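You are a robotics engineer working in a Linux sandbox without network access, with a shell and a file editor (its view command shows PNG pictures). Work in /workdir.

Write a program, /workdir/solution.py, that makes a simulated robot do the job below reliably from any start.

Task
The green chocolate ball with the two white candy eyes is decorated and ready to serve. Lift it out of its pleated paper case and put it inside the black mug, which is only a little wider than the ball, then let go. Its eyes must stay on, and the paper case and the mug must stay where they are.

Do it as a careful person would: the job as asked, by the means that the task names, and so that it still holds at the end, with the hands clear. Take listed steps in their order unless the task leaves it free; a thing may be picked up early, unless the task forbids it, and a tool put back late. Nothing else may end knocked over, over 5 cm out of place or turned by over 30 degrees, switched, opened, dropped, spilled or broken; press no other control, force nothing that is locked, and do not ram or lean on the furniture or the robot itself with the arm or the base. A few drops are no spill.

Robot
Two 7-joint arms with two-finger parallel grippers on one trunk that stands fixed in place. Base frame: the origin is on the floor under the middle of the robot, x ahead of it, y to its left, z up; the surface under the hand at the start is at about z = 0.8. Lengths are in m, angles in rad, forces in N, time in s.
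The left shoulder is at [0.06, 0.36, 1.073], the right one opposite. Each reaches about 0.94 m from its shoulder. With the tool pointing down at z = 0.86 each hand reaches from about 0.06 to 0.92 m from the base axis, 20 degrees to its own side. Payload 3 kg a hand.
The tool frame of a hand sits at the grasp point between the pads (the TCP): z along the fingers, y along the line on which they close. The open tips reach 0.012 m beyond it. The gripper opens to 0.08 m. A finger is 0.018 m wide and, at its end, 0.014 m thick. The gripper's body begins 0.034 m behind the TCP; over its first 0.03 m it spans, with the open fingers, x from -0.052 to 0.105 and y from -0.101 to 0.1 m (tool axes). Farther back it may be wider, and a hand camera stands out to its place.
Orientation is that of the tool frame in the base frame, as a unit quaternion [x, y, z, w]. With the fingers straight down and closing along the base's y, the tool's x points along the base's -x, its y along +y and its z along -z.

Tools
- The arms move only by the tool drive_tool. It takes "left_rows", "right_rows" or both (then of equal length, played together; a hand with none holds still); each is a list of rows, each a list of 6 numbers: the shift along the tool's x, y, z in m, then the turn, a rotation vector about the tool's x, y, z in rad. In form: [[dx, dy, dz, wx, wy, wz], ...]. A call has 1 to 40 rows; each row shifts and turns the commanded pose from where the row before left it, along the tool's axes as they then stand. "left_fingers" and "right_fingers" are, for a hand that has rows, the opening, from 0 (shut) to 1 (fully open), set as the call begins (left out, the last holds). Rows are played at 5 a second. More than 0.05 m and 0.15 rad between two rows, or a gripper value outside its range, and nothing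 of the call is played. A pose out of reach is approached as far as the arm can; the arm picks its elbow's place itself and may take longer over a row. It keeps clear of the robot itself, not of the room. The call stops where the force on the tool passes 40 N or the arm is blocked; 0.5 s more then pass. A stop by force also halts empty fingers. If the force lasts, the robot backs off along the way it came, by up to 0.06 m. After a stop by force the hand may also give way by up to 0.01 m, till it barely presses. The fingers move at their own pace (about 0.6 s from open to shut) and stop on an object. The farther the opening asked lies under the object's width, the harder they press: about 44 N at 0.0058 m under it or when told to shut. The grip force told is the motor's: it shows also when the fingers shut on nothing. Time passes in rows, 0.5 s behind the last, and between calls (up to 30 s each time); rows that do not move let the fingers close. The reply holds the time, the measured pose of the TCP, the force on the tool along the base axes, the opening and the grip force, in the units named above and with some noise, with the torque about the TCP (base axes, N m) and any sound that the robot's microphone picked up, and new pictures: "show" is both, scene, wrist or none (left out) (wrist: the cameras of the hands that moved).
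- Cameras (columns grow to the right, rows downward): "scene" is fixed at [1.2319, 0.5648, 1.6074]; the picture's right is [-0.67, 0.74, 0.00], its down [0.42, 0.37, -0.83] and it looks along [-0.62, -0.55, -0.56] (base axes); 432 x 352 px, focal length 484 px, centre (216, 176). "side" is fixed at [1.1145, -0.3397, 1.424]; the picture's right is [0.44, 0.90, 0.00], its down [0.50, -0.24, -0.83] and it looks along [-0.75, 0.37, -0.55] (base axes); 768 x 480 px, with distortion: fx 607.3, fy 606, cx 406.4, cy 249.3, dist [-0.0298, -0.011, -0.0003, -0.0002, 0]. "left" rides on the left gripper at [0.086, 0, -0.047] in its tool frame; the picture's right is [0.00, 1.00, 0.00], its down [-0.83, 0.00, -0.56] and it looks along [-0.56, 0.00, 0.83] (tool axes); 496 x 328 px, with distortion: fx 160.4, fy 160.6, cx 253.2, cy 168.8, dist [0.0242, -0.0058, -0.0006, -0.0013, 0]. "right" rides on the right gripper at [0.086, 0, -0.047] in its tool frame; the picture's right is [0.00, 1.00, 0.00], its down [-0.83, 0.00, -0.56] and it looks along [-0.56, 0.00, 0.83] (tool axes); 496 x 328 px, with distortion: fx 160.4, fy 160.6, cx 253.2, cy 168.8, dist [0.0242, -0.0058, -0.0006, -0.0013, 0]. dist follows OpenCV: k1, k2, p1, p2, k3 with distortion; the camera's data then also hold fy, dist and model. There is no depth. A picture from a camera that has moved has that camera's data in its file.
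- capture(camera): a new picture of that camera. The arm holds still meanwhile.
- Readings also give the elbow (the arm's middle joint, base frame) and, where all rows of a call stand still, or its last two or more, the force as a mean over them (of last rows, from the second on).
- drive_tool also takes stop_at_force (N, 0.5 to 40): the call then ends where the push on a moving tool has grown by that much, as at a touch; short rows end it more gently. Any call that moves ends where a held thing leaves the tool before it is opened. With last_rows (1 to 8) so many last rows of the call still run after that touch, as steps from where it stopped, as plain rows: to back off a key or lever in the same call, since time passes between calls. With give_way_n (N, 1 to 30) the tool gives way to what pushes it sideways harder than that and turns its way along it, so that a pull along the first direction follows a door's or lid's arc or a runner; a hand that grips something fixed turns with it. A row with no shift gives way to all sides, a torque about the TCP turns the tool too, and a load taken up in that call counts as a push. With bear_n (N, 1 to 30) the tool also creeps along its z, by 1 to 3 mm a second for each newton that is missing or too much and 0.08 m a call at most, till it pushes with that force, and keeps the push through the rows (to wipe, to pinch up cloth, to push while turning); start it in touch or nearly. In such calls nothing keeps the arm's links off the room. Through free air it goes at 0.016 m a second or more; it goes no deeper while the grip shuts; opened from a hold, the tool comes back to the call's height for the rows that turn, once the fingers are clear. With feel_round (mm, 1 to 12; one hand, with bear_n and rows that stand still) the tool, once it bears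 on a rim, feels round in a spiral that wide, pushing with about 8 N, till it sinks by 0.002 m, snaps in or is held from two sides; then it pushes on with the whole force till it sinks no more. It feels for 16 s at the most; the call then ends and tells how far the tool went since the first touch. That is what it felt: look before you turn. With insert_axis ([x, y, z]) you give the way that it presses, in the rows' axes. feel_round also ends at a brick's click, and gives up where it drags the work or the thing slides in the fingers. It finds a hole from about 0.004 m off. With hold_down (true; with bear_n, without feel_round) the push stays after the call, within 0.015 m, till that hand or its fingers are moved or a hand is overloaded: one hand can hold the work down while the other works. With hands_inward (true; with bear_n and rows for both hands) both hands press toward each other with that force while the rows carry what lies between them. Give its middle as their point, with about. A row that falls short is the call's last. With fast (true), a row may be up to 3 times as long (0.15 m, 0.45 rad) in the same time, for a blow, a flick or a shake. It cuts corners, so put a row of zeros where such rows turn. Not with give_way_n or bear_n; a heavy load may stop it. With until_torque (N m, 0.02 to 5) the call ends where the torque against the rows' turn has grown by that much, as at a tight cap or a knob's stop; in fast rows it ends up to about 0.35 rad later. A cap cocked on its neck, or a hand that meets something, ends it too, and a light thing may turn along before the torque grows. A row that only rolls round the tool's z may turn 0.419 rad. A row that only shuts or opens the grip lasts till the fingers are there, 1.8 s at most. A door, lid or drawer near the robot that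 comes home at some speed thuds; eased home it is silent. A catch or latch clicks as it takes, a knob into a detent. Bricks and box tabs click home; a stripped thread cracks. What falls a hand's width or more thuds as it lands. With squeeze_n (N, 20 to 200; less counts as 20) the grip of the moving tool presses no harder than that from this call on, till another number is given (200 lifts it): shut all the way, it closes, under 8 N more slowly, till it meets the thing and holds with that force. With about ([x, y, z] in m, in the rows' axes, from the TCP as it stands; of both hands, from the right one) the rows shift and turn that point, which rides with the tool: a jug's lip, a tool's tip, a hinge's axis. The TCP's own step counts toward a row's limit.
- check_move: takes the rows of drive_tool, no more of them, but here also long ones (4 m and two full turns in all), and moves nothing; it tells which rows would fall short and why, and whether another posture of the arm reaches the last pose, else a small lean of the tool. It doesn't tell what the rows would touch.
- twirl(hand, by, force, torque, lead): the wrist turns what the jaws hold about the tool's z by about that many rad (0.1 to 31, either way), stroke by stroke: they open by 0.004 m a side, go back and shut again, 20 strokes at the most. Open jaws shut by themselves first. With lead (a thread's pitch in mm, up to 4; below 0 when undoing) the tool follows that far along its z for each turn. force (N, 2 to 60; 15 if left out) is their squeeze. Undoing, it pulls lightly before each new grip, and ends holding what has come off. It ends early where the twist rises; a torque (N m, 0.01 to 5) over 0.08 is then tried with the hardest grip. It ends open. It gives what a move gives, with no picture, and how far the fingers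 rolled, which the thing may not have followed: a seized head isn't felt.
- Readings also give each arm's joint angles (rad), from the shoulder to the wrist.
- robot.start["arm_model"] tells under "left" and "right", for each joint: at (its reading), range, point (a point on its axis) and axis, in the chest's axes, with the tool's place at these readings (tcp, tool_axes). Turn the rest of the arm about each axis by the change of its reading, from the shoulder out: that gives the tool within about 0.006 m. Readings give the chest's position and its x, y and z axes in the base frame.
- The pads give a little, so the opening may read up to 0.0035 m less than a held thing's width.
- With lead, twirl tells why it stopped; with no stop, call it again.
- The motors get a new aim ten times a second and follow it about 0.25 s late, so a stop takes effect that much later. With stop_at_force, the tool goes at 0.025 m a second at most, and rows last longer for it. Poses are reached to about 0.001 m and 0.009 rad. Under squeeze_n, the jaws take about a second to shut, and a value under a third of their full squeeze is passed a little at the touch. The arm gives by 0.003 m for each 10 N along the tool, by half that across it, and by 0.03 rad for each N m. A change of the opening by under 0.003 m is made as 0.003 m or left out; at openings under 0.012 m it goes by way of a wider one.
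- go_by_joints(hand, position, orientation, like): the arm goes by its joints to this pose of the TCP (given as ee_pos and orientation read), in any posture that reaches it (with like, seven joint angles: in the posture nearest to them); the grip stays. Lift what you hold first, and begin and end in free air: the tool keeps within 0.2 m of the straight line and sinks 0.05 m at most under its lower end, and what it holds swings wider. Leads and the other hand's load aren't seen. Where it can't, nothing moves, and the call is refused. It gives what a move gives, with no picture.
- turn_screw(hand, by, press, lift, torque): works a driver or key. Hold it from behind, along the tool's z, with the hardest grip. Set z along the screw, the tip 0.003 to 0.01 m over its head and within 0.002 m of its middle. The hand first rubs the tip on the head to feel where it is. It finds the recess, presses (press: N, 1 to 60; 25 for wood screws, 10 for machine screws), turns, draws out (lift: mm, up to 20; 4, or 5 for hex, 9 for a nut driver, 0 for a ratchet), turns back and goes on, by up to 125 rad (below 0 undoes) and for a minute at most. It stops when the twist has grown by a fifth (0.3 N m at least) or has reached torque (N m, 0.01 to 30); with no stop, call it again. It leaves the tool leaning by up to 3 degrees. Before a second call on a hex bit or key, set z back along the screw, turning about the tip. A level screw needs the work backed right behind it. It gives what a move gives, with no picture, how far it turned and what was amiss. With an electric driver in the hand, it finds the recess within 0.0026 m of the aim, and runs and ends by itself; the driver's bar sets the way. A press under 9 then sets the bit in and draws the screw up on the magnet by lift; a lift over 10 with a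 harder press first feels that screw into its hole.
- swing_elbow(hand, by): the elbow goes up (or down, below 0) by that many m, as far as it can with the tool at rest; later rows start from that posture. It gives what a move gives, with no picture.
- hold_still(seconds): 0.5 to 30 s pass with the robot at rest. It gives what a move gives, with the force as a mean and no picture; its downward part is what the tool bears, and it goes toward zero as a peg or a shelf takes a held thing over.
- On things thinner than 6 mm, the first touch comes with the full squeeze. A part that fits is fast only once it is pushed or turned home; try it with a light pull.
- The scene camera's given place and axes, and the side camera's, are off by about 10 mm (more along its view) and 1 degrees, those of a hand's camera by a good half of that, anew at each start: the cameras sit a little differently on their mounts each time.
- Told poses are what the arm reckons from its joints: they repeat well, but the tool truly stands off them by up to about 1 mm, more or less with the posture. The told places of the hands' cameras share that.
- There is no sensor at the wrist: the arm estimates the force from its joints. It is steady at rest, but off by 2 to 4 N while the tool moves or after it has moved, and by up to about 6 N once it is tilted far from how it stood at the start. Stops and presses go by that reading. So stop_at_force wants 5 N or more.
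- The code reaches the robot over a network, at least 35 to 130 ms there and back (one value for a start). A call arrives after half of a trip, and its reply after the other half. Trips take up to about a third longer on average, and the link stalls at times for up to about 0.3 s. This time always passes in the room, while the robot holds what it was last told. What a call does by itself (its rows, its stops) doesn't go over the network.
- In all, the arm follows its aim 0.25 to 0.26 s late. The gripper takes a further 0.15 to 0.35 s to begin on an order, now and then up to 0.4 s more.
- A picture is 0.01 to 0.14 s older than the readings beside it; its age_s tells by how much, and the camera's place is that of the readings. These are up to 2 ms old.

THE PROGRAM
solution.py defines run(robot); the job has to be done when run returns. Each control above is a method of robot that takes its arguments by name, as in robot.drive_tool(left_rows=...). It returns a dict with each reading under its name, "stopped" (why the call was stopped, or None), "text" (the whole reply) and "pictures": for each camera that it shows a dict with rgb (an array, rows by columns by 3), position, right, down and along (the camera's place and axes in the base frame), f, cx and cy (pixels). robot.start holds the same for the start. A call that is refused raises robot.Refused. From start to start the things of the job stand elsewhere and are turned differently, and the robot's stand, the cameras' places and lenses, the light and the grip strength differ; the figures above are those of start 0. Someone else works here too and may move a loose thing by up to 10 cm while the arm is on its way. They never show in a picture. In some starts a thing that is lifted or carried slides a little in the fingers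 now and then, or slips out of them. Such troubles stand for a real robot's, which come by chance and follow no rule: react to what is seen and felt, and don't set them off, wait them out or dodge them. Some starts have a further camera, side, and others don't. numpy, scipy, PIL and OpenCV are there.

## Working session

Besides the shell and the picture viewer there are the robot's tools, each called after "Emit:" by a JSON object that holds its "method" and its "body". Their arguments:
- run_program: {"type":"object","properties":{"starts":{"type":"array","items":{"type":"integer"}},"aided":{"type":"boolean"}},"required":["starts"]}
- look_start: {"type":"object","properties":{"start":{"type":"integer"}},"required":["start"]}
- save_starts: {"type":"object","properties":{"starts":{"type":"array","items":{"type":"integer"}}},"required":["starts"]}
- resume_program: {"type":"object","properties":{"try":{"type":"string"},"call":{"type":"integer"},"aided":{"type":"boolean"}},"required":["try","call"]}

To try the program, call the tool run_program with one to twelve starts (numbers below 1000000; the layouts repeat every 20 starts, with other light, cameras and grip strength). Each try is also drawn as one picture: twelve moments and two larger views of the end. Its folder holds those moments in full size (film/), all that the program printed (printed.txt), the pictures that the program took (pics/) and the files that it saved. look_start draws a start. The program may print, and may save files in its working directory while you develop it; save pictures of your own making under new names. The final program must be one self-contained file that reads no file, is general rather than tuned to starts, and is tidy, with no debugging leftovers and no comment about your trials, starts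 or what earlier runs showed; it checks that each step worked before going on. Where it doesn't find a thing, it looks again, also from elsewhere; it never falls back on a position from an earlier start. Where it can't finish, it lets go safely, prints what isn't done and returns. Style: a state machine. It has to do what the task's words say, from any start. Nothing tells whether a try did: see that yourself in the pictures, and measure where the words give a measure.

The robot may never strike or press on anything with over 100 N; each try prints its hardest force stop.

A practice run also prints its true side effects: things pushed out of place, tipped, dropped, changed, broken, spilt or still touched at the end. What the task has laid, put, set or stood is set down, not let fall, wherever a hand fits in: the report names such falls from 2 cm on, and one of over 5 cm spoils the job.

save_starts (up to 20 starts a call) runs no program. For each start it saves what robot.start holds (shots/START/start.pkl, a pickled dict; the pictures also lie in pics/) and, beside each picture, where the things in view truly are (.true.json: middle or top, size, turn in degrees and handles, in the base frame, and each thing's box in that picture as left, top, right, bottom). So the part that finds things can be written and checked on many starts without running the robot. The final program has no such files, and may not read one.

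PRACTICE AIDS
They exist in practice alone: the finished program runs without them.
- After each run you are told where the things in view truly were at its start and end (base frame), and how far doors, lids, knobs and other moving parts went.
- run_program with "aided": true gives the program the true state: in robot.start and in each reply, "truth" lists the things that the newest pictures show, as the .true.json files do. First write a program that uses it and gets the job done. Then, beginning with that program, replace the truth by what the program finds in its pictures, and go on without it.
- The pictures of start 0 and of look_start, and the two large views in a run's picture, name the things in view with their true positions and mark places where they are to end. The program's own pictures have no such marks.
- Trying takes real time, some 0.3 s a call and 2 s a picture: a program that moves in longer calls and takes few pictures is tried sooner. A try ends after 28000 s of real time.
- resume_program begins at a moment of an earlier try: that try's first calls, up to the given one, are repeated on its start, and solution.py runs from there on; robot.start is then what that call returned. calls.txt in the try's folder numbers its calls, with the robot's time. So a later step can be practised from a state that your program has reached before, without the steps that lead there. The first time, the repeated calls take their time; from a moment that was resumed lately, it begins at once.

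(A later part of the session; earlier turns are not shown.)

```bash
cd /workdir; cat src/4_hand.py
```

```text
# ---------------------------------------------------------------- the hands

# A pose is [x, y, z, yaw, lean toward x, lean toward y]: with the last three at zero the
# fingers point down, and the camera looks ahead from behind them.

def tool_axes(poses):
    yaw, lean_x, lean_y = np.moveaxis(poses[..., 3:], -1, 0)
    zero = np.zeros_like(yaw)
    swing = Rotation.from_rotvec(np.stack([lean_y, -lean_x, zero], -1))
    twist = Rotation.from_rotvec(np.stack([zero, zero, yaw], -1))
    return (swing * twist).as_matrix() @ POINTING_DOWN


def shifted(pose, shift):
    return np.r_[pose[:3] + shift, pose[3:]]


def raised(pose, z):
    return shifted(pose, max(z - pose[2], 0) * UP)


def drawn_back(pose, distance):
    return shifted(pose, -distance * tool_axes(pose)[:, 2])


class BallLost(Exception):
    """The ball has left the fingers before they were opened."""


class Hand:
    """One arm with its gripper and its camera."""

    def __init__(self, robot, side):
        self.robot, self.side = robot, side
        self.mirror = 1 if side == "left" else -1
        self.shoulder = SHOULDER * (1, self.mirror, 1)
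        self.mount = np.zeros(6)
        self.calibrated = False
        self.holding = False
        self.read(robot.start)

    def read(self, reply):
        place = np.array(reply[f"{self.side}_ee_pos"])
        self.axes = Rotation.from_quat(reply[f"{self.side}_orientation"]).as_matrix()
        fingers = self.axes[:, 2]
        lean = fingers[:2] / np.sinc(np.arccos(min(-fingers[2], 1)) / np.pi)
        twist = self.axes.T @ tool_axes(np.r_[place, 0, lean])
        yaw = np.arctan2(twist[1, 0], twist[0, 0])
        wound = self.bearing(place) + self.mirror * reply[f"{self.side}_joint angles"][6]
        yaw += 2 * np.pi * round((wound - yaw) / (2 * np.pi))
        self.pose = np.r_[place, yaw, lean]
        self.opening = reply[f"{self.side}_opening"]
        self.stopped = reply.get("stopped")

    def bearing(self, point):
        return np.arctan2(point[1] - self.shoulder[1], point[0] - self.shoulder[0])

    def overreach(self, poses):
        """How far the wrist would lie beyond the arm's length."""
        fingers = tool_axes(poses)[..., 2]
        flange = poses[..., :3] - WRIST[1] * fingers - self.shoulder
        along = np.sum(flange * fingers, -1)
        across = np.linalg.norm(np.cross(flange, fingers), axis=-1)
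        return np.hypot(across - WRIST[0], along) - ARM_LENGTH

    def in_reach(self, pose):
        """The pose, drawn in where it is too far out and kept off the trunk."""
        outward = unit((pose[:3] - self.shoulder) * (1, 1, 0))
        pose = shifted(pose, -max(self.overreach(pose), 0) * outward)
        return shifted(pose, (max(0.27 - pose[0], 0), 0, 0))

    def facing(self, point, offset):
        """The most upright pose in reach that has `point` at `offset` in the tool's frame."""
        yaw = self.bearing(point)
        poses = np.array([[*point, yaw, lean * np.cos(yaw), lean * np.sin(yaw)]
                          for lean in np.arange(0, 0.5, 0.02)])
        poses[:, :3] -= tool_axes(poses) @ offset
        return poses[np.argmin(np.maximum(self.overreach(poses), 0))]

    def viewpoint(self, point, outward, across, height, yaw, lean_out, lean_across):
        """A pose with the camera placed from `point`, in the axes of the arm that reaches there."""
        bearing = self.bearing(point)
        frame = Rotation.from_rotvec(bearing * UP).as_matrix() * (1, self.mirror, 1)
        lean = frame @ (lean_out, lean_across, 0)
        pose = np.r_[point + frame @ (outward, across, height), bearing + self.mirror * yaw, lean[:2]]
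        return self.in_reach(shifted(pose, -tool_axes(pose) @ CAMERA))

    def drive(self, rows, fingers=None, **options):
        options[f"{self.side}_rows"] = rows
        if fingers is not None:
            options[f"{self.side}_fingers"] = fingers
        self.read(self.robot.drive_tool(**options))
        if self.holding and (self.opening < EMPTY_GRIP or "left the tool" in (self.stopped or "")):
            raise BallLost

    def move(self, *goals, step=0.04, **options):
        """Go through the poses in straight lines, and tell whether the last one was reached."""
        step = min(step, 0.02) if self.holding else step
        poses = [self.pose]
        for goal in goals:
            change = goal - poses[-1]
            turn = abs(change[3]) + np.linalg.norm(change[4:])
            count = int(max(np.linalg.norm(change[:3]) / step, turn / 0.13)) + 1
            poses.extend(np.linspace(poses[-1], goal, count + 1)[1:])
        axes = tool_axes(np.array(poses))
        rows = [np.r_[(poses[i + 1] - poses[i])[:3] @ axes[i],
                      Rotation.from_matrix(axes[i].T @ axes[i + 1]).as_rotvec()].tolist()
                for i in range(len(poses) - 1)]
        for first in range(0, len(rows), 40):
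            self.drive(rows[first:first + 40], **options)
            if self.stopped:
                return False
        return np.linalg.norm((self.pose - goals[-1])[:3]) < 0.005

    def travel(self, goal, z):
        """Go to a pose by a way that is at least at height `z`."""
        above = [self.in_reach(raised(pose, z)) for pose in (self.pose, goal) if pose[2] < z - 0.003]
        return self.move(*above, goal)

    def grip(self):
        self.drive([[0] * 6] * 7, 0.0, squeeze_n=SQUEEZE)

    def open(self, opening=1.0):
        self.holding = False
        self.drive([[0] * 6] * 5, opening)

    def look(self):
        picture = self.robot.capture(camera=self.side)["pictures"][self.side]
        return View(picture, self.mount, self.holding)


# ---------------------------------------------------------------- choosing the grip

FINGER_POINTS = lattice((-0.012, 0, 0.012), (-0.06, -0.052, -0.044, 0.044, 0.052, 0.06), (TIP, -0.02))
BODY_POINTS = lattice(np.linspace(-0.057, 0.11, 12), np.linspace(-0.106, 0.106, 15), (-0.034, -0.09))
BALL_POINTS = (BALL_RADIUS + 0.008) * sphere_directions(60) + TIP * UP


def overlap(heights, poses, points):
    """How deep, on average, points that ride with the tool come into what stands around."""
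    placed = poses[:, None, :3] + points @ tool_axes(poses).transpose(0, 2, 1)
    return np.clip(heights.top(placed) + 0.008 - placed[..., 2], 0, 0.012).mean(1)


def plan_grip(hand, ball, eyes, lowest, heights, shunned):
    """The grip at the ball's equator that keeps best clear of the eyes and of what stands around.

    No corner of a pad goes under the height `lowest`; poses like those `shunned` are avoided.
    """
    turn, ahead, aside = lattice(np.arange(-3.0, 1.55, 0.15), np.arange(-0.6, 0.61, 0.06),
                                 np.arange(-0.3, 0.31, 0.1)).T
    yaw = hand.bearing(ball) + hand.mirror * turn
    poses = np.column_stack([np.tile(ball, (len(yaw), 1)), yaw,
                             ahead * np.cos(yaw) - aside * np.sin(yaw),
                             ahead * np.sin(yaw) + aside * np.cos(yaw)])
    axes = tool_axes(poses)
    corner = np.abs(axes[:, 2, :2]) @ (PAD_HALF_WIDTH, BALL_RADIUS)
    rise = np.maximum((lowest - ball[2] + corner) / -axes[:, 2, 2], -0.003)
    poses[:, :3] -= (TIP + rise)[:, None] * axes[..., 2]

    cost = (1000 * overlap(heights, poses, FINGER_POINTS) + 3000 * overlap(heights, poses, BODY_POINTS)
            + 500 * np.maximum(rise, 0) + 1.5 * np.hypot(ahead, aside) + 0.25 * np.abs(turn))
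    for eye in eyes:
        cost += 5 * np.clip((np.abs(axes[..., 1] @ eye) - 0.6) / 0.2, 0, 1)
    for pose in shunned:
        cost += 5 * (np.linalg.norm(poses[:, 3:] - pose[3:], axis=1) < 0.35)
    cost[hand.overreach(poses) > 0] = np.inf
    return poses[np.argmin(cost)] if np.isfinite(cost).any() else None
```

```bash
cd /workdir; cat src/5_job.py
```

```text
# ---------------------------------------------------------------- the job

# Where to look over the table from: hand, x, y and the wrist's turn, in the order of use.
LOOKOUTS = [("left", 0.42, 0.0, 0.8), ("left", 0.55, 0.05, -1.0), ("left", 0.68, 0.05, -2.6),
            ("left", 0.45, 0.25, 0.7), ("right", 0.45, -0.3, 0.2), ("right", 0.65, -0.25, -2.6)]

# Views round the ball: outward, across, height, yaw, lean outward, lean across.
INSPECTION = [(-0.12, -0.22, 0.36, 1.2, 0.0, 0.0), (-0.28, 0.0, 0.32, 0.3, 0.0, -0.35),
              (-0.1, 0.22, 0.33, -1.2, 0.0, 0.0), (0.0, 0.02, 0.32, -2.3, 0.25, 0.3),
              (0.1, -0.03, 0.33, -3.1, 0.5, 0.0)]

HIGH_HOVER = 0.13     # back from the grip, along the fingers
LOW_HOVER = 0.053


class State(Enum):
    SEARCH = auto()
    INSPECT = auto()
    FIND_MUG = auto()
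    APPROACH = auto()
    GRIP = auto()
    LIFT = auto()
    CARRY = auto()
    LOWER = auto()
    RELEASE = auto()
    CHECK = auto()
    RECOVER = auto()
    GIVE_UP = auto()
    DONE = auto()


# How often each state may run, and what is amiss when it is needed more often than that.
LIMITS = {
    State.SEARCH: (16, "the ball with the eyes was not found"),
    State.INSPECT: (16, "the ball with the eyes was not found"),
    State.FIND_MUG: (20, "the mug was not found"),
    State.APPROACH: (12, "the ball could not be gripped"),
    State.CARRY: (14, "the ball could not be lowered into the mug"),
}


class Job:
    """The state machine. Each state is the method of its name and returns the next state."""

    def __init__(self, robot):
        self.hands = {side: Hand(robot, side) for side in ("left", "right")}
        self.hand = None
        self.table = TABLE_GUESS
        self.ball_lookouts, self.mug_lookouts = cycle(LOOKOUTS), cycle(LOOKOUTS)
        self.ball_leads, self.mug_leads, self.ruled_out = [], [], []
        self.ball, self.eyes, self.heights = None, [], None
        self.home, self.first_views = None, []      # the ball's first place, and that scene
        self.mug, self.after_mug = None, State.APPROACH
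        self.mug_fresh = False                      # measured since the ball was gripped
        self.grip_pose, self.shunned, self.spare = None, [], 0.004
        self.hover_view, self.held_at = None, None
        self.problem = None

    def run(self):
        state, visits = State.SEARCH, Counter()
        while state is not State.DONE:
            visits[state] += 1
            if state in LIMITS and visits[state] > LIMITS[state][0]:
                state = self.fail(LIMITS[state][1])
            try:
                state = getattr(self, state.name.lower())()
            except BallLost:
                self.hand.holding = False
                state = State.GIVE_UP if self.problem else State.RECOVER
            except self.hands["left"].robot.Refused as refusal:
                state = State.DONE if self.problem else self.fail(f"a move was refused ({refusal})")
        print(f"Not done: {self.problem}." if self.problem else "The ball is in the mug.")

    # ------------------------------------------------------------ helpers

    def fail(self, problem):
        self.problem = problem
        return State.GIVE_UP

    def travel(self, pose):
        return self.hand.travel(pose, self.table + TRAVEL_HEIGHT)

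    def withdraw(self):
        self.hand.move(self.hand.in_reach(raised(self.hand.pose, self.table + TRAVEL_HEIGHT)))
        self.hand.open()

    def use(self, side):
        """Work with this hand from now on, with the other one out of its way."""
        if self.hand is not self.hands[side]:
            other = self.hands["right" if side == "left" else "left"]
            other.travel(np.r_[PARKED * (1, other.mirror, 1), 0, 0, 0], self.table + TRAVEL_HEIGHT)
            self.hand = self.hands[side]

    def side_for(self, point):
        """The hand in use, unless the point is out of its easy reach and nearer to the other."""
        return min(self.hands.values(),
                   key=lambda hand: (max(apart(hand.shoulder, point), 0.85), hand is not self.hand)).side

    def look_out(self, side, x, y, turn):
        if not (self.hand and self.hand.holding):
            self.use(side)
        hand = self.hand
        yaw = hand.bearing((x, y)) + hand.mirror * turn
        self.travel(hand.in_reach(np.array([x, y, self.table + 0.37, yaw, 0, 0])))
        view = hand.look()
        self.mug_leads = [place for place, _ in mugs(view, self.table)[:2]]
        return view

    def sight_mug(self, expected):
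        """Look down where the mug is expected: the view if it is there, else None."""
        self.travel(self.hand.facing(expected, CAMERA + (-0.02, 0, 0.21)))
        view = self.hand.look()
        for place, score in mugs(view, self.table)[:1]:
            if apart(place, expected) > 0.025:
                self.mug_leads.insert(0, place)
            elif score > MUG_SURE:
                self.mug, self.mug_leads, self.mug_fresh = place, [], self.hand.holding
                return view
        return None

    def seek_mug(self, then):
        self.after_mug = then
        return State.FIND_MUG

    def inspect_again(self, place):
        self.ball_leads = [place]
        return State.INSPECT

    def is_new(self, place):
        """Whether the place was seen at first without a green thing on it, or is the ball's own."""
        shown = [ball_colour(view, place)[0] for view in self.first_views if view.past_fingers(place)]
        return apart(place, self.home) < 0.025 or (len(shown) > 0 and np.median(shown) < 0.2)

    def ball_leads_in(self, view):
        """The green, round things in a view that may be the ball, the likeliest first."""
        places = [place for place in green_balls(view, self.table)
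                  if sum(apart(place, other) < 0.04 for other in self.ruled_out) < 2
                  and min(apart(place, hand.shoulder) for hand in self.hands.values()) < 0.92
                  and (self.home is None or self.is_new(place))]
        return sorted(places, key=lambda place: 1.5 * apart(place, view.place) - ball_colour(view, place)[0])

    def held_in(self, view):
        """Where the view shows the ball's centre in the tool's frame."""
        hand = self.hand
        centre, seen = fit_held_ball(view, hand.pose[:3] + TIP * hand.axes[:, 2], hand.axes[:, 1])
        return (centre - hand.pose[:3]) @ hand.axes * (1, 0, 1) if seen > 0.4 else TIP * UP

    def carry_to(self, goal):
        """Take the ball to a pose, no higher than needed to clear the mug and what is on the way."""
        way = np.linspace(self.hand.pose[:3], goal[:3], 30)[:, None]
        under_ball, under_body = (np.percentile(self.heights.top(way + radius * CIRCLE[::6]), 98)
                                  for radius in (0.045, 0.11))
        z = max(under_ball, self.mug[2]) + CLEARANCE + BALL_RADIUS + self.held_at[2]
        return self.hand.travel(goal, max(z, under_body - 0.02))

    def release_pose(self):
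        """The pose with the ball in the mug's mouth and the fingertips just over the rim."""
        pose = self.hand.facing(self.mug, self.held_at)
        slope = tool_axes(pose)[2]
        pose[2] = self.mug[2] + 0.001 - TIP * slope[2] + PAD_HALF_WIDTH * abs(slope[0])
        return pose

    def put_back(self):
        """Set the ball down where it was gripped, or else below the hand, and draw back."""
        hand = self.hand
        rest = shifted(self.grip_pose, max(self.held_at[2] - TIP, 0) * UP)
        hover = drawn_back(rest, LOW_HOVER)
        if np.linalg.norm((hand.pose - hover)[:3]) > 0.02 and not self.carry_to(hover):
            rest = shifted(hand.pose, (rest[2] - hand.pose[2]) * UP)
        hand.move(rest, step=0.01, stop_at_force=TOUCH)
        hand.open()
        hand.move(drawn_back(hand.pose, HIGH_HOVER))

    # ------------------------------------------------------------ states

    def search(self):
        """Look over the table from the next lookout."""
        self.ball_leads = self.ball_leads_in(self.look_out(*next(self.ball_lookouts)))[:2]
        return State.INSPECT if self.ball_leads else State.SEARCH

    def inspect(self):
        """View a lead from all round: calibrate, tell the ball by its eyes, map its surroundings."""
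        aim = at_height(self.ball_leads.pop(0), self.table)
        self.use(self.side_for(aim))
        hand, views = self.hand, []
        for placing in INSPECTION:
            self.travel(hand.viewpoint(aim, *placing))
            views.append(hand.look())
        if not hand.calibrated:
            result = calibrate(views, aim)
            if result is None:
                self.ball_leads = [self.home, aim] if self.home is not None else []
                return State.INSPECT if self.ball_leads else State.SEARCH
            (hand.mount, self.table), hand.calibrated = result, True
            for view in views:
                view.set_mount(hand.mount)

        near = [place for view in views[2:] for place in green_balls(view, self.table)
                if apart(place, aim) < 0.15]
        while near:
            rough, _ = climb(mean_over(views, ball_colour), near[0], np.eye(3), (0.004,))
            centre, colours = fit_ball(views, rough, np.eye(3))
            near = [place for place in near[1:] if apart(place, centre) > 0.02]
            eyes = find_eyes(views, centre)
            ours = is_face(eyes) or (self.home is not None and self.is_new(centre))
            if ours and sorted(colours)[1] > 0.3:
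                return self.adopt(centre, eyes, views)
        self.ruled_out.append(aim)
        self.ball_leads = [place for place in self.ball_leads if apart(place, aim) > 0.1]
        return State.INSPECT if self.ball_leads else State.SEARCH

    def adopt(self, centre, eyes, views):
        """Take what the views of an inspection show as the scene to grip the ball in."""
        if abs(centre[2] - self.table - BALL_RADIUS) < 0.005:
            centre, _ = fit_ball(views, at_height(centre, self.table + BALL_RADIUS + 0.0005), FLAT)
        self.ball, self.eyes, self.ruled_out = centre, eyes, []
        self.heights = HeightMap(views, centre, self.table)
        self.heights.tops[self.heights.within(centre, 0.045)] = self.table
        if self.home is None:
            self.home, self.first_views = centre, views
        return State.APPROACH if self.mug is not None else self.seek_mug(State.APPROACH)

    def find_mug(self):
        """Confirm a lead from straight above it; without one, look out for more."""
        if not self.mug_leads:
            self.look_out(*next(self.mug_lookouts))
        elif self.sight_mug(self.mug_leads.pop(0)):
            return self.after_mug
        return State.FIND_MUG

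    def approach(self):
        """Come down over the ball with open fingers, making sure that it has not been moved."""
        self.use(self.side_for(self.ball))
        hand = self.hand
        if not hand.calibrated:
            return self.inspect_again(self.ball)
        self.heights.tops[self.heights.within(self.mug, MUG_RADIUS + 0.006)] = self.mug[2]
        lowest = self.table + CASE_HEIGHT + self.spare
        pose = plan_grip(hand, self.ball, self.eyes, lowest, self.heights, self.shunned)
        if pose is None:
            return self.fail("the ball lies out of reach")
        if hand.opening < 0.078:
            hand.open()
        for distance in (HIGH_HOVER, LOW_HOVER):
            hover = drawn_back(pose, distance)
            if not (self.travel(hover) if distance == HIGH_HOVER else hand.move(hover, stop_at_force=TOUCH)):
                self.shunned.append(pose)
                return State.APPROACH
            self.hover_view = hand.look()
            seen, (colour,) = fit_ball([self.hover_view], self.ball, FLAT)
            if colour < 0.25 or apart(seen, self.ball) > 0.006:
                return self.inspect_again((self.ball_leads_in(self.hover_view) + [self.ball])[0])
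        closing = hand.axes[:, 1] * (1, 1, 0)
        self.grip_pose = shifted(pose, (seen - self.ball) @ closing * closing)
        return State.GRIP

    def grip(self):
        """Close gently on the ball, above the rim of its case."""
        hand = self.hand
        if hand.move(self.grip_pose, step=0.01, stop_at_force=TOUCH):
            hand.grip()
            if EMPTY_GRIP < hand.opening <= BARE_GRIP:
                hand.holding, self.held_at, self.mug_fresh = True, TIP * UP, False
                return State.LIFT
            if hand.opening > BARE_GRIP:
                self.spare = min(self.spare + 0.002, 0.008)
            hand.open()
        self.shunned.append(self.grip_pose)
        hand.move(drawn_back(self.grip_pose, HIGH_HOVER))
        return self.inspect_again(self.ball)

    def lift(self):
        """Draw the ball out, see that its case stays behind, and move off the case."""
        hand = self.hand
        hand.move(drawn_back(self.grip_pose, LOW_HOVER), step=0.01)
        view = hand.look()
        self.held_at = self.held_in(view)
        rim = at_height(self.ball, self.table + CASE_HEIGHT)
        if apart(self.ball, self.home) < 0.01:
            if case_likeness(self.hover_view, view, rim) < 0.45 and self.spare < 0.008:
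                self.put_back()
                self.spare += 0.002
                return self.inspect_again(self.ball)
            aside = shifted(hand.pose, 0.075 * unit((self.mug - self.ball) * (1, 1, 0)))
            way = np.linspace(hand.pose, aside, 4)[1:]
            if apart(aside, self.mug) > 0.16 and all(overlap(self.heights, way, points).max() < 0.0005
                                                     for points in (BALL_POINTS, BODY_POINTS)):
                hand.move(aside)
        return State.CARRY

    def carry(self):
        """Bring the ball over the mug's mouth, and see that the mug still stands there."""
        height = CLEARANCE + BALL_RADIUS + self.held_at[2] - TIP
        arrived = self.carry_to(shifted(self.release_pose(), height * UP))
        view = self.hand.look()
        centre, lip = fit_lip(view, self.mug, 0.003)
        if not arrived or lip < (0.15 if self.mug_fresh else 0.3) or apart(centre, self.mug) > 0.004:
            self.mug_leads = [self.mug]
            return self.seek_mug(State.CARRY)
        self.mug = (self.mug + centre) / 2
        self.held_at = (self.held_at + self.held_in(view)) / 2
        return State.LOWER

    def lower(self):
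        """Lower the ball into the mouth as far as the fingers allow."""
        hand, pose = self.hand, self.release_pose()
        over = raised(pose, hand.pose[2])
        hand.move(shifted(over, -0.008 * UP), pose, step=0.01, stop_at_force=TOUCH)
        if hand.pose[2] < pose[2] + 0.004 and apart(hand.pose, pose) < 0.004:
            return State.RELEASE
        hand.move(over)
        self.mug_leads = [self.mug]
        return self.seek_mug(State.CARRY)

    def release(self):
        """Let go, without dragging the fingers over the rim."""
        if self.hand.stopped:
            self.hand.move(shifted(self.hand.pose, 0.001 * UP))
        self.hand.open(0.95)
        return State.CHECK

    def check(self):
        """Look into the mug from above."""
        view = self.sight_mug(self.mug)
        if view is None:
            return self.seek_mug(State.CHECK)
        if is_green(view, at_height(self.mug, self.table + MUG_FLOOR + BALL_RADIUS)):
            return State.DONE
        self.ball_lookouts, self.shunned = cycle(LOOKOUTS), []
        self.ball_leads = self.ball_leads_in(view)[:1]
        return State.INSPECT if self.ball_leads else State.SEARCH

    def recover(self):
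        """The ball has slipped out: get clear, then see first whether it fell into the mug."""
        self.withdraw()
        return State.CHECK

    def give_up(self):
        """Set a held ball down, and leave the hand open and clear."""
        if self.hand.holding:
            self.put_back()
        self.withdraw()
        return State.DONE


def run(robot):
    Job(robot).run()
```

```bash
cd /workdir; cat dev/harness.py; echo ------; cat dev/inject.py; echo ------; cat dev/sum.sh; ls runs; ls runs/009* | head -30
```

```text
# ======== development harness
import pickle as _pk, time as _time
np.set_printoptions(precision=1, suppress=True, linewidth=220)
_LOG=open('log.txt','w'); _K={}; _REC=[]; _J=[None]; _S=['']
def _log(*a): print(*a,file=_LOG,flush=True)
def _tb():
    t=_K.get('chocolate bomb with eyes'); return np.full(3,np.nan) if t is None else np.array(t['centre'])
def _tm():
    m=_K.get('mug')
    if m is None: return np.full(3,np.nan)
    a=np.radians(m['yaw']); c=np.array(m['centre'])-0.019*np.array([np.cos(a),np.sin(a),0]); c[2]=0.895; return c
class _Robot:
    def __init__(s,r): s.r=r; s.start=r.start; s.Refused=r.Refused; s.last=r.start; s.note(r.start)
    def note(s,x):
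        for t in x.get('truth') or []: _K[t['name']]=t
    def drive_tool(s,**k):
        x=s.r.drive_tool(**k); s.last=x
        if x['stopped'] or x.get('heard'): _log('   STOP',x['stopped'],x.get('heard'),x['clock'])
        return x
    def capture(s,**k):
        x=s.r.capture(**k); s.note(x); _REC.append((_S[0],{**{a:b for a,b in s.last.items() if a not in('pictures','truth')},**x})); return x
def _spy(name,fmt):
    f=globals()[name]
    def g(*a,**k):
        r=f(*a,**k); t=fmt(r,*a)
        if t: _log('   ',name,t)
        return r
    globals()[name]=g
_spy('calibrate',lambda r,*a: 'None' if r is None else f'{r[0]*1e3} table {r[1]:.4f}')
_spy('fit_ball',lambda r,*a: f'{r[0]*1e3} err {(r[0]-_tb())*1e3} col {np.array(r[1])*100}')
_spy('find_eyes',lambda r,*a: f'{len(r)} {np.array(r).ravel()*34}')
_spy('mugs',lambda r,*a: ' '.join(f'{s:.2f}@{c[:2]*1e3}e{(c-_tm())[:2]*1e3}' for c,s in r) or '-')
_spy('plan_grip',lambda r,h,b,*a: 'None' if r is None else f'{h.side} off {(r[:3]-b)*1e3} turn {r[3]-h.bearing(b):.2f} lean {r[4]:.2f} {r[5]:.2f}')
_spy('case_likeness',lambda r,*a: f'{r:.2f}')
_spy('is_green',lambda r,*a: f'{r}')
_spy('fit_held_ball',lambda r,v,g,*a: f'{r[1]:.2f} off {(r[0]-g)*1e3} err {(r[0]-_tb())*1e3}')
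_spy('fit_lip',lambda r,v,g,re: f'{r[1]:.2f} moved {(r[0]-g)[:2]*1e3} err {(r[0]-_tm())[:2]*1e3}' if _S[0]=='CARRY' else '')
def _wrap(st):
    f=getattr(Job,st.name.lower())
    def g(self):
        _S[0]=st.name; h=self.hand
        _log(st.name, f't={_J[0].last["clock"]:.0f}', '' if h is None else f'{h.side} {h.pose[:3]*1e3} open {h.opening}', f'tips/ball {(h.pose[:3]+TIP*h.axes[:,2]-_tb())*1e3}' if st.name=='LIFT' else f'tips/mug {(h.pose[:3]+TIP*h.axes[:,2]-_tm())*1e3}' if st.name=='RELEASE' else '')
        return f(self)
    setattr(Job,st.name.lower(),g)
for _st in State:
    if _st is not State.DONE: _wrap(_st)
_move=Hand.move
def _mv(self,*g,**k):
    r=_move(self,*g,**k)
    if not r: _log('   SHORT',g[-1][:3]*1e3,(self.pose-g[-1])*1e3)
    return r
Hand.move=_mv
_travel=Hand.travel
def _tr(self,g,z):
    if self.holding: _log('    carry z',round(z,3))
    return _travel(self,g,z)
Hand.travel=_tr
def run(robot):
    _J[0]=_Robot(robot); job=Job(_J[0])
    try: job.run()
    finally:
        _log('END',job.problem,_J[0].last['clock']); _pk.dump((_REC,{s:h.mount for s,h in job.hands.items()},job.table),open('log.pkl','wb'))
------


# ======== development: let the ball go once at a random point of the carry
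_drive=Hand.drive; _INJ={}
def _dr(self,rows,fingers=None,**k):
    if 'rng' not in _INJ:
        _INJ['rng']=np.random.default_rng(int(abs(self.robot.start['left_ee_pos'][0])*1e5)+int(self.robot.start['pictures']['left']['rgb'].sum())); _INJ['left']=DROPS
    if self.holding and _S[0]=='CARRY' and _INJ['left']>0 and len(rows)>4:
        _INJ['left']-=1; n=int(_INJ['rng'].integers(1,len(rows)-2))
        _drive(self,rows[:n],fingers,**k); self.holding=False
        _log('   INJECT drop at',self.pose[:3]*1e3,'row',n,len(rows))
        _drive(self,rows[n:n+5],0.9); raise BallLost
    return _drive(self,rows,fingers,**k)
Hand.drive=_dr
DROPS=1
------
#!/bin/bash
for d in /workdir/runs/$1_start*; do echo "== ${d##*/} $(grep -oE '^[A-Z_]+ ' $d/log.txt | cut -c1-3 | tr '\n' ' ')"; grep -E "${2:-calibrate|fit_ball|plan_grip|tips/|likeness|STOP|SHORT|held}" $d/log.txt | grep -vE 'err \[ *5[0-9]\.. -[56]' | sed -E 's/^ +//; s/(fit_ball|LIFT|RELEASE) [^]]*\]/\1/; s/ +/ /g' | tr '\n' '|' | cut -c1-${3:-700}; done
002_start0
003_start0
004_start19
004_start6
004_start9
005_start21
005_start22
005_start23
005_start24
005_start25
005_start27
005_start28
005_start30
005_start31
005_start32
005_start33
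005_start34
006_start40
006_start41
006_start42
007_start42
007_start43
007_start44
007_start45
007_start46
007_start47
008_start43
008_start48
008_start49
008_start50
008_start51
008_start52
009_start53
009_start54
009_start55
009_start56
009_start57
009_start58
runs/009_start53:
calls.txt
film
film.png
log.pkl
log.txt
pics
printed.txt
solution.py

runs/009_start54:
calls.txt
film
film.png
log.pkl
log.txt
pics
printed.txt
solution.py

runs/009_start55:
calls.txt
film
film.png
log.pkl
log.txt
pics
printed.txt
solution.py
```

```bash
cd /workdir; cat runs/009_start56/log.txt | cut -c1-170 | grep -vE 'find_eyes|mugs|calibrate' | head -150
```

```text
SEARCH t=0  
INSPECT t=5 left [ 419.5    0.  1170.7] open 0.08 
    fit_ball [814.5  46.  840.3] err [ 52.5 -57.    7.3] col [82.2 50.5 72.6 83.7 81.1]
    fit_ball [762.1 101.6 832.8] err [ 0.1 -1.4 -0.2] col [78.7 63.4 53.8 71.5 63.1]
    fit_ball [762.1 101.6 832.7] err [ 0.1 -1.4 -0.3] col [78.5 63.4 53.9 71.6 63.2]
FIND_MUG t=20 left [ 780.7   50.5 1047.3] open 0.08 
    truth ball [762. 103. 833.] eyes [array([-6.,  6., 33.]), array([  1., -10.,  33.])]
APPROACH t=28 left [ 490.2  -87.6 1058.3] open 0.08 
    plan_grip left off [ 0.   0.  12.5] turn -0.45 lean -0.00 0.00
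    fit_ball [763.8 102.8 832.7] err [ 1.8 -0.2 -0.3] col [65.5]
    fit_ball [763.1 104.3 832.7] err [ 1.1  1.3 -0.3] col [54.3]
GRIP t=35 left [761.3 102.1 897.1] open 0.08 
LIFT t=40 left [764.1 103.1 846.2] open 0.0619 tips/ball [2.1 0.1 1.2]
    fit_held_ball 0.70 off [-4.   3.9  3.4] err [-2.5  3.1  7.5]
    case_likeness 0.82
    carry z 1.0
   STOP stopped in row 17 (left hand): the held thing left the tool; the commanded pose is now the measured one thud 47.6
RECOVER t=48 left [628.  257.7 998.8] open 0.0359 
CHECK t=51 left [ 627.9  257.8 1050. ] open 0.08 
    is_green False
SEARCH t=54 left [ 501.2  -83.7 1058.9] open 0.08 
INSPECT t=56 left [ 419.6    0.2 1169.3] open 0.08 
    fit_ball [652.  243.1 833.2] err [0.  1.1 0.2] col [81.3 83.6 76.3 73.5 64.5]
    fit_ball [652.  243.1 832.7] err [ 0.   1.1 -0.3] col [81.7 83.6 75.8 73.5 64.5]
    truth ball [652. 242. 833.] eyes [array([-8.,  4., 33.]), array([ 4., -9., 32.])]
APPROACH t=71 left [ 688.8  202.2 1048.1] open 0.08 
    plan_grip left off [ 0.   0.  12.5] turn -0.00 lean -0.00 0.00
    fit_ball [654.2 243.1 832.7] err [ 2.2  1.1 -0.3] col [69.8]
    fit_ball [651.5 243.1 832.7] err [-0.5  1.1 -0.3] col [81.7]
GRIP t=82 left [652.  242.5 898.3] open 0.08 
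LIFT t=88 left [651.8 243.4 845. ] open 0.0619 tips/ball [-0.3  1.4  0. ]
   STOP stopped in row 6 (left hand): the held thing left the tool; the commanded pose is now the measured one None 89.1
RECOVER t=89 left [651.6 242.6 896.1] open 0.056 
CHECK t=93 left [ 651.8  242.8 1050.2] open 0.08 
    is_green False
SEARCH t=95 left [ 500.6  -83.7 1057. ] open 0.08 
INSPECT t=98 left [ 419.     0.6 1170.4] open 0.08 
    fit_ball [651.4 243.6 833.3] err [0.4 1.6 0.3] col [84.4 85.3 75.1 71.4 62.9]
    fit_ball [651.4 243.6 832.7] err [ 0.4  1.6 -0.3] col [84.6 85.  74.7 71.4 63.1]
    truth ball [651. 242. 833.] eyes [array([-8.,  4., 33.]), array([ 5., -8., 32.])]
APPROACH t=112 left [ 690.9  203.7 1047.8] open 0.08 
    plan_grip left off [ 0.   0.  12.5] turn -0.00 lean -0.00 0.00
    fit_ball [652.1 244.1 832.7] err [ 1.1  2.1 -0.3] col [72.2]
    fit_ball [651.4 244.1 832.7] err [ 0.4  2.1 -0.3] col [80.3]
GRIP t=124 left [651.9 244.6 898.4] open 0.08 
LIFT t=129 left [651.6 243.7 845. ] open 0.0619 tips/ball [0.7 1.6 0. ]
    fit_held_ball 0.78 off [-0.4  0.7 -0.3] err [0.  1.2 0.5]
    carry z 1.0
   STOP stopped in row 15 (left hand): the held thing left the tool; the commanded pose is now the measured one thud 134.5
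RECOVER t=134 left [ 560.8  106.8 1000.3] open 0.0369 
CHECK t=138 left [ 560.3  106.9 1050.7] open 0.08 
    is_green False
INSPECT t=140 left [ 500.   -84.1 1057.2] open 0.08 
    fit_ball [818.1  45.2 837.1] err [ 49.1 -59.8   5.1] col [86.3 54.2 63.8 85.7 78.1]
    fit_ball [769.2 106.  833.3] err [0.2 1.  1.3] col [81.1 68.3 61.3 80.1 68.9]
    fit_ball [769.2 106.  832.7] err [0.2 1.  0.7] col [81.5 68.1 60.8 80.1 68.7]
    truth ball [769. 105. 832.] eyes [array([ -2., -30.,  17.]), array([ 15., -23.,  20.])]
APPROACH t=155 left [ 814.6   65.2 1047.1] open 0.08 
    plan_grip left off [ 0.   0.  12.5] turn -0.75 lean -0.00 0.00
    fit_ball [769.2 104.3 832.7] err [ 0.2 -0.7  0.7] col [77.3]
    fit_ball [769.2 106.  832.7] err [0.2 1.  0.7] col [66.9]
GRIP t=166 left [769.3 106.8 897.6] open 0.08 
LIFT t=172 left [769.2 105.2 845.5] open 0.0619 tips/ball [0.2 0.3 1.5]
    fit_held_ball 0.72 off [-0.   1.1 -1.4] err [ 0.1  1.2 -0.1]
    case_likeness 0.89
    carry z 1.0
   INJECT mug [397.7  13.5] eyes [34, 35]
   STOP None thud 182.4
RECOVER t=182 left [393.9  17.4 954.2] open 0.08 
CHECK t=185 left [ 393.4   17.4 1050.2] open 0.08 
    is_green False
SEARCH t=187 left [ 501.   -83.9 1057.9] open 0.08 
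INSPECT t=189 left [ 419.3    0.1 1170.2] open 0.08 
    fit_ball [332.7 -82.1 832.9] err [-1.3 -0.1  0.9] col [ 98.6  88.7  86.6  98.7 100. ]
    fit_ball [332.7 -82.1 832.7] err [-1.3 -0.1  0.7] col [ 98.5  88.6  86.5  98.7 100. ]
    truth ball [334. -82. 832.] eyes [array([ 29.,   4., -18.]), array([ 19.,  -7., -28.])]
APPROACH t=204 left [ 328.2 -139.7 1047.7] open 0.08 
    plan_grip left off [ 1.9 -1.7 13.9] turn -2.85 lean -0.13 0.12
    fit_ball [331.5 -82.6 832.7] err [-2.5 -0.6  0.7] col [97.3]
    fit_ball [331.  -82.1 832.7] err [-3.  -0.1  0.7] col [94.4]
GRIP t=211 left [342.  -89.9 898.6] open 0.08 
   STOP stopped in row 6 (left hand): the force on the tool changed by as much as was asked; the commanded pose now lies on the row's line, as far along as the tool got N
   SHORT [333.9 -84.7 846.6] [ 1.8 -2.4 14.7  1.7 -1.2  2.6]
INSPECT t=215 left [351.9 -99.2 974.9] open 0.08 
    fit_ball [332.9 -82.2 832.7] err [-1.1 -0.2  0.7] col [98.9 88.8 87.3 99.1 99.1]
    fit_ball [332.9 -82.2 832.7] err [-1.1 -0.2  0.7] col [98.9 88.8 87.3 99.1 99.1]
    truth ball [334. -82. 832.] eyes [array([ 29.,   4., -18.]), array([ 19.,  -7., -28.])]
APPROACH t=235 left [ 328.9 -139.1 1047.5] open 0.08 
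    plan_grip left off [ 2.1 -6.3 21.4] turn -1.80 lean -0.10 0.28
    fit_ball [331.2 -83.9 832.7] err [-2.8 -1.9  0.7] col [99.5]
    fit_ball [331.7 -82.7 832.7] err [-2.3 -0.7  0.7] col [99.8]
GRIP t=244 left [ 339.5 -102.9  905.1] open 0.08 
LIFT t=250 left [335.5 -88.9 854.2] open 0.0587 tips/ball [ 0.4 -3.6 10.7]
    fit_held_ball 0.65 off [ -1.    3.6 -11.1] err [-0.2  0.2 -1.2]
CARRY t=251 left [ 340.  -103.8  904.4] open 0.0587 
    carry z 0.969
   STOP stopped in row 4 (left hand): the held thing left the tool; the commanded pose is now the measured one thud 252.7
RECOVER t=253 left [ 339.9 -103.7  961.6] open 0.0481 
CHECK t=256 left [ 339.8 -103.5 1050.1] open 0.0794 
    is_green False
INSPECT t=260 left [ 500.   -84.6 1058. ] open 0.0794 
    fit_ball [352.1 -63.4 832.7] err [-0.9 -0.4  0.7] col [98.4 88.3 78.5 98.8 98.9]
    fit_ball [352.1 -63.4 832.7] err [-0.9 -0.4  0.7] col [98.4 88.3 78.5 98.8 98.9]
    truth ball [353. -63. 832.] eyes [array([ 18.,  -9., -28.]), array([ 10., -24., -22.])]
APPROACH t=277 left [ 351.9 -121.9 1047.2] open 0.0794 
    plan_grip left off [ 0.   0.  12.5] turn -2.85 lean 0.00 -0.00
    fit_ball [350.9 -62.9 832.7] err [-2.1  0.1  0.7] col [96.8]
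    fit_ball [350.9 -62.9 832.7] err [-2.1  0.1  0.7] col [97.2]
GRIP t=284 left [352.4 -63.9 898.1] open 0.0794 
LIFT t=290 left [352.  -62.8 845.2] open 0.0617 tips/ball [-1.   0.2  1.2]
    fit_held_ball 0.75 off [ 1.3 -1.6  0.2] err [ 0.9 -1.5  1.8]
CARRY t=291 left [351.6 -64.  898.6] open 0.0617 
    carry z 0.957
    fit_lip 0.57 moved [-0.2  0.1] err [ 1.7 -0.2]
    fit_held_ball 0.71 off [ 1.1 -0.4 -5.4] err [ 1.1 -0.1 -0. ]
LOWER t=297 left [456.  -37.7 956.4] open 0.061 
RELEASE t=300 left [454.1 -38.  908.2] open 0.061 tips/mug [ 2.  -1.4  1.2]
CHECK t=302 left [454.1 -38.  908.1] open 0.0758 
    is_green True
END None 303.5
```

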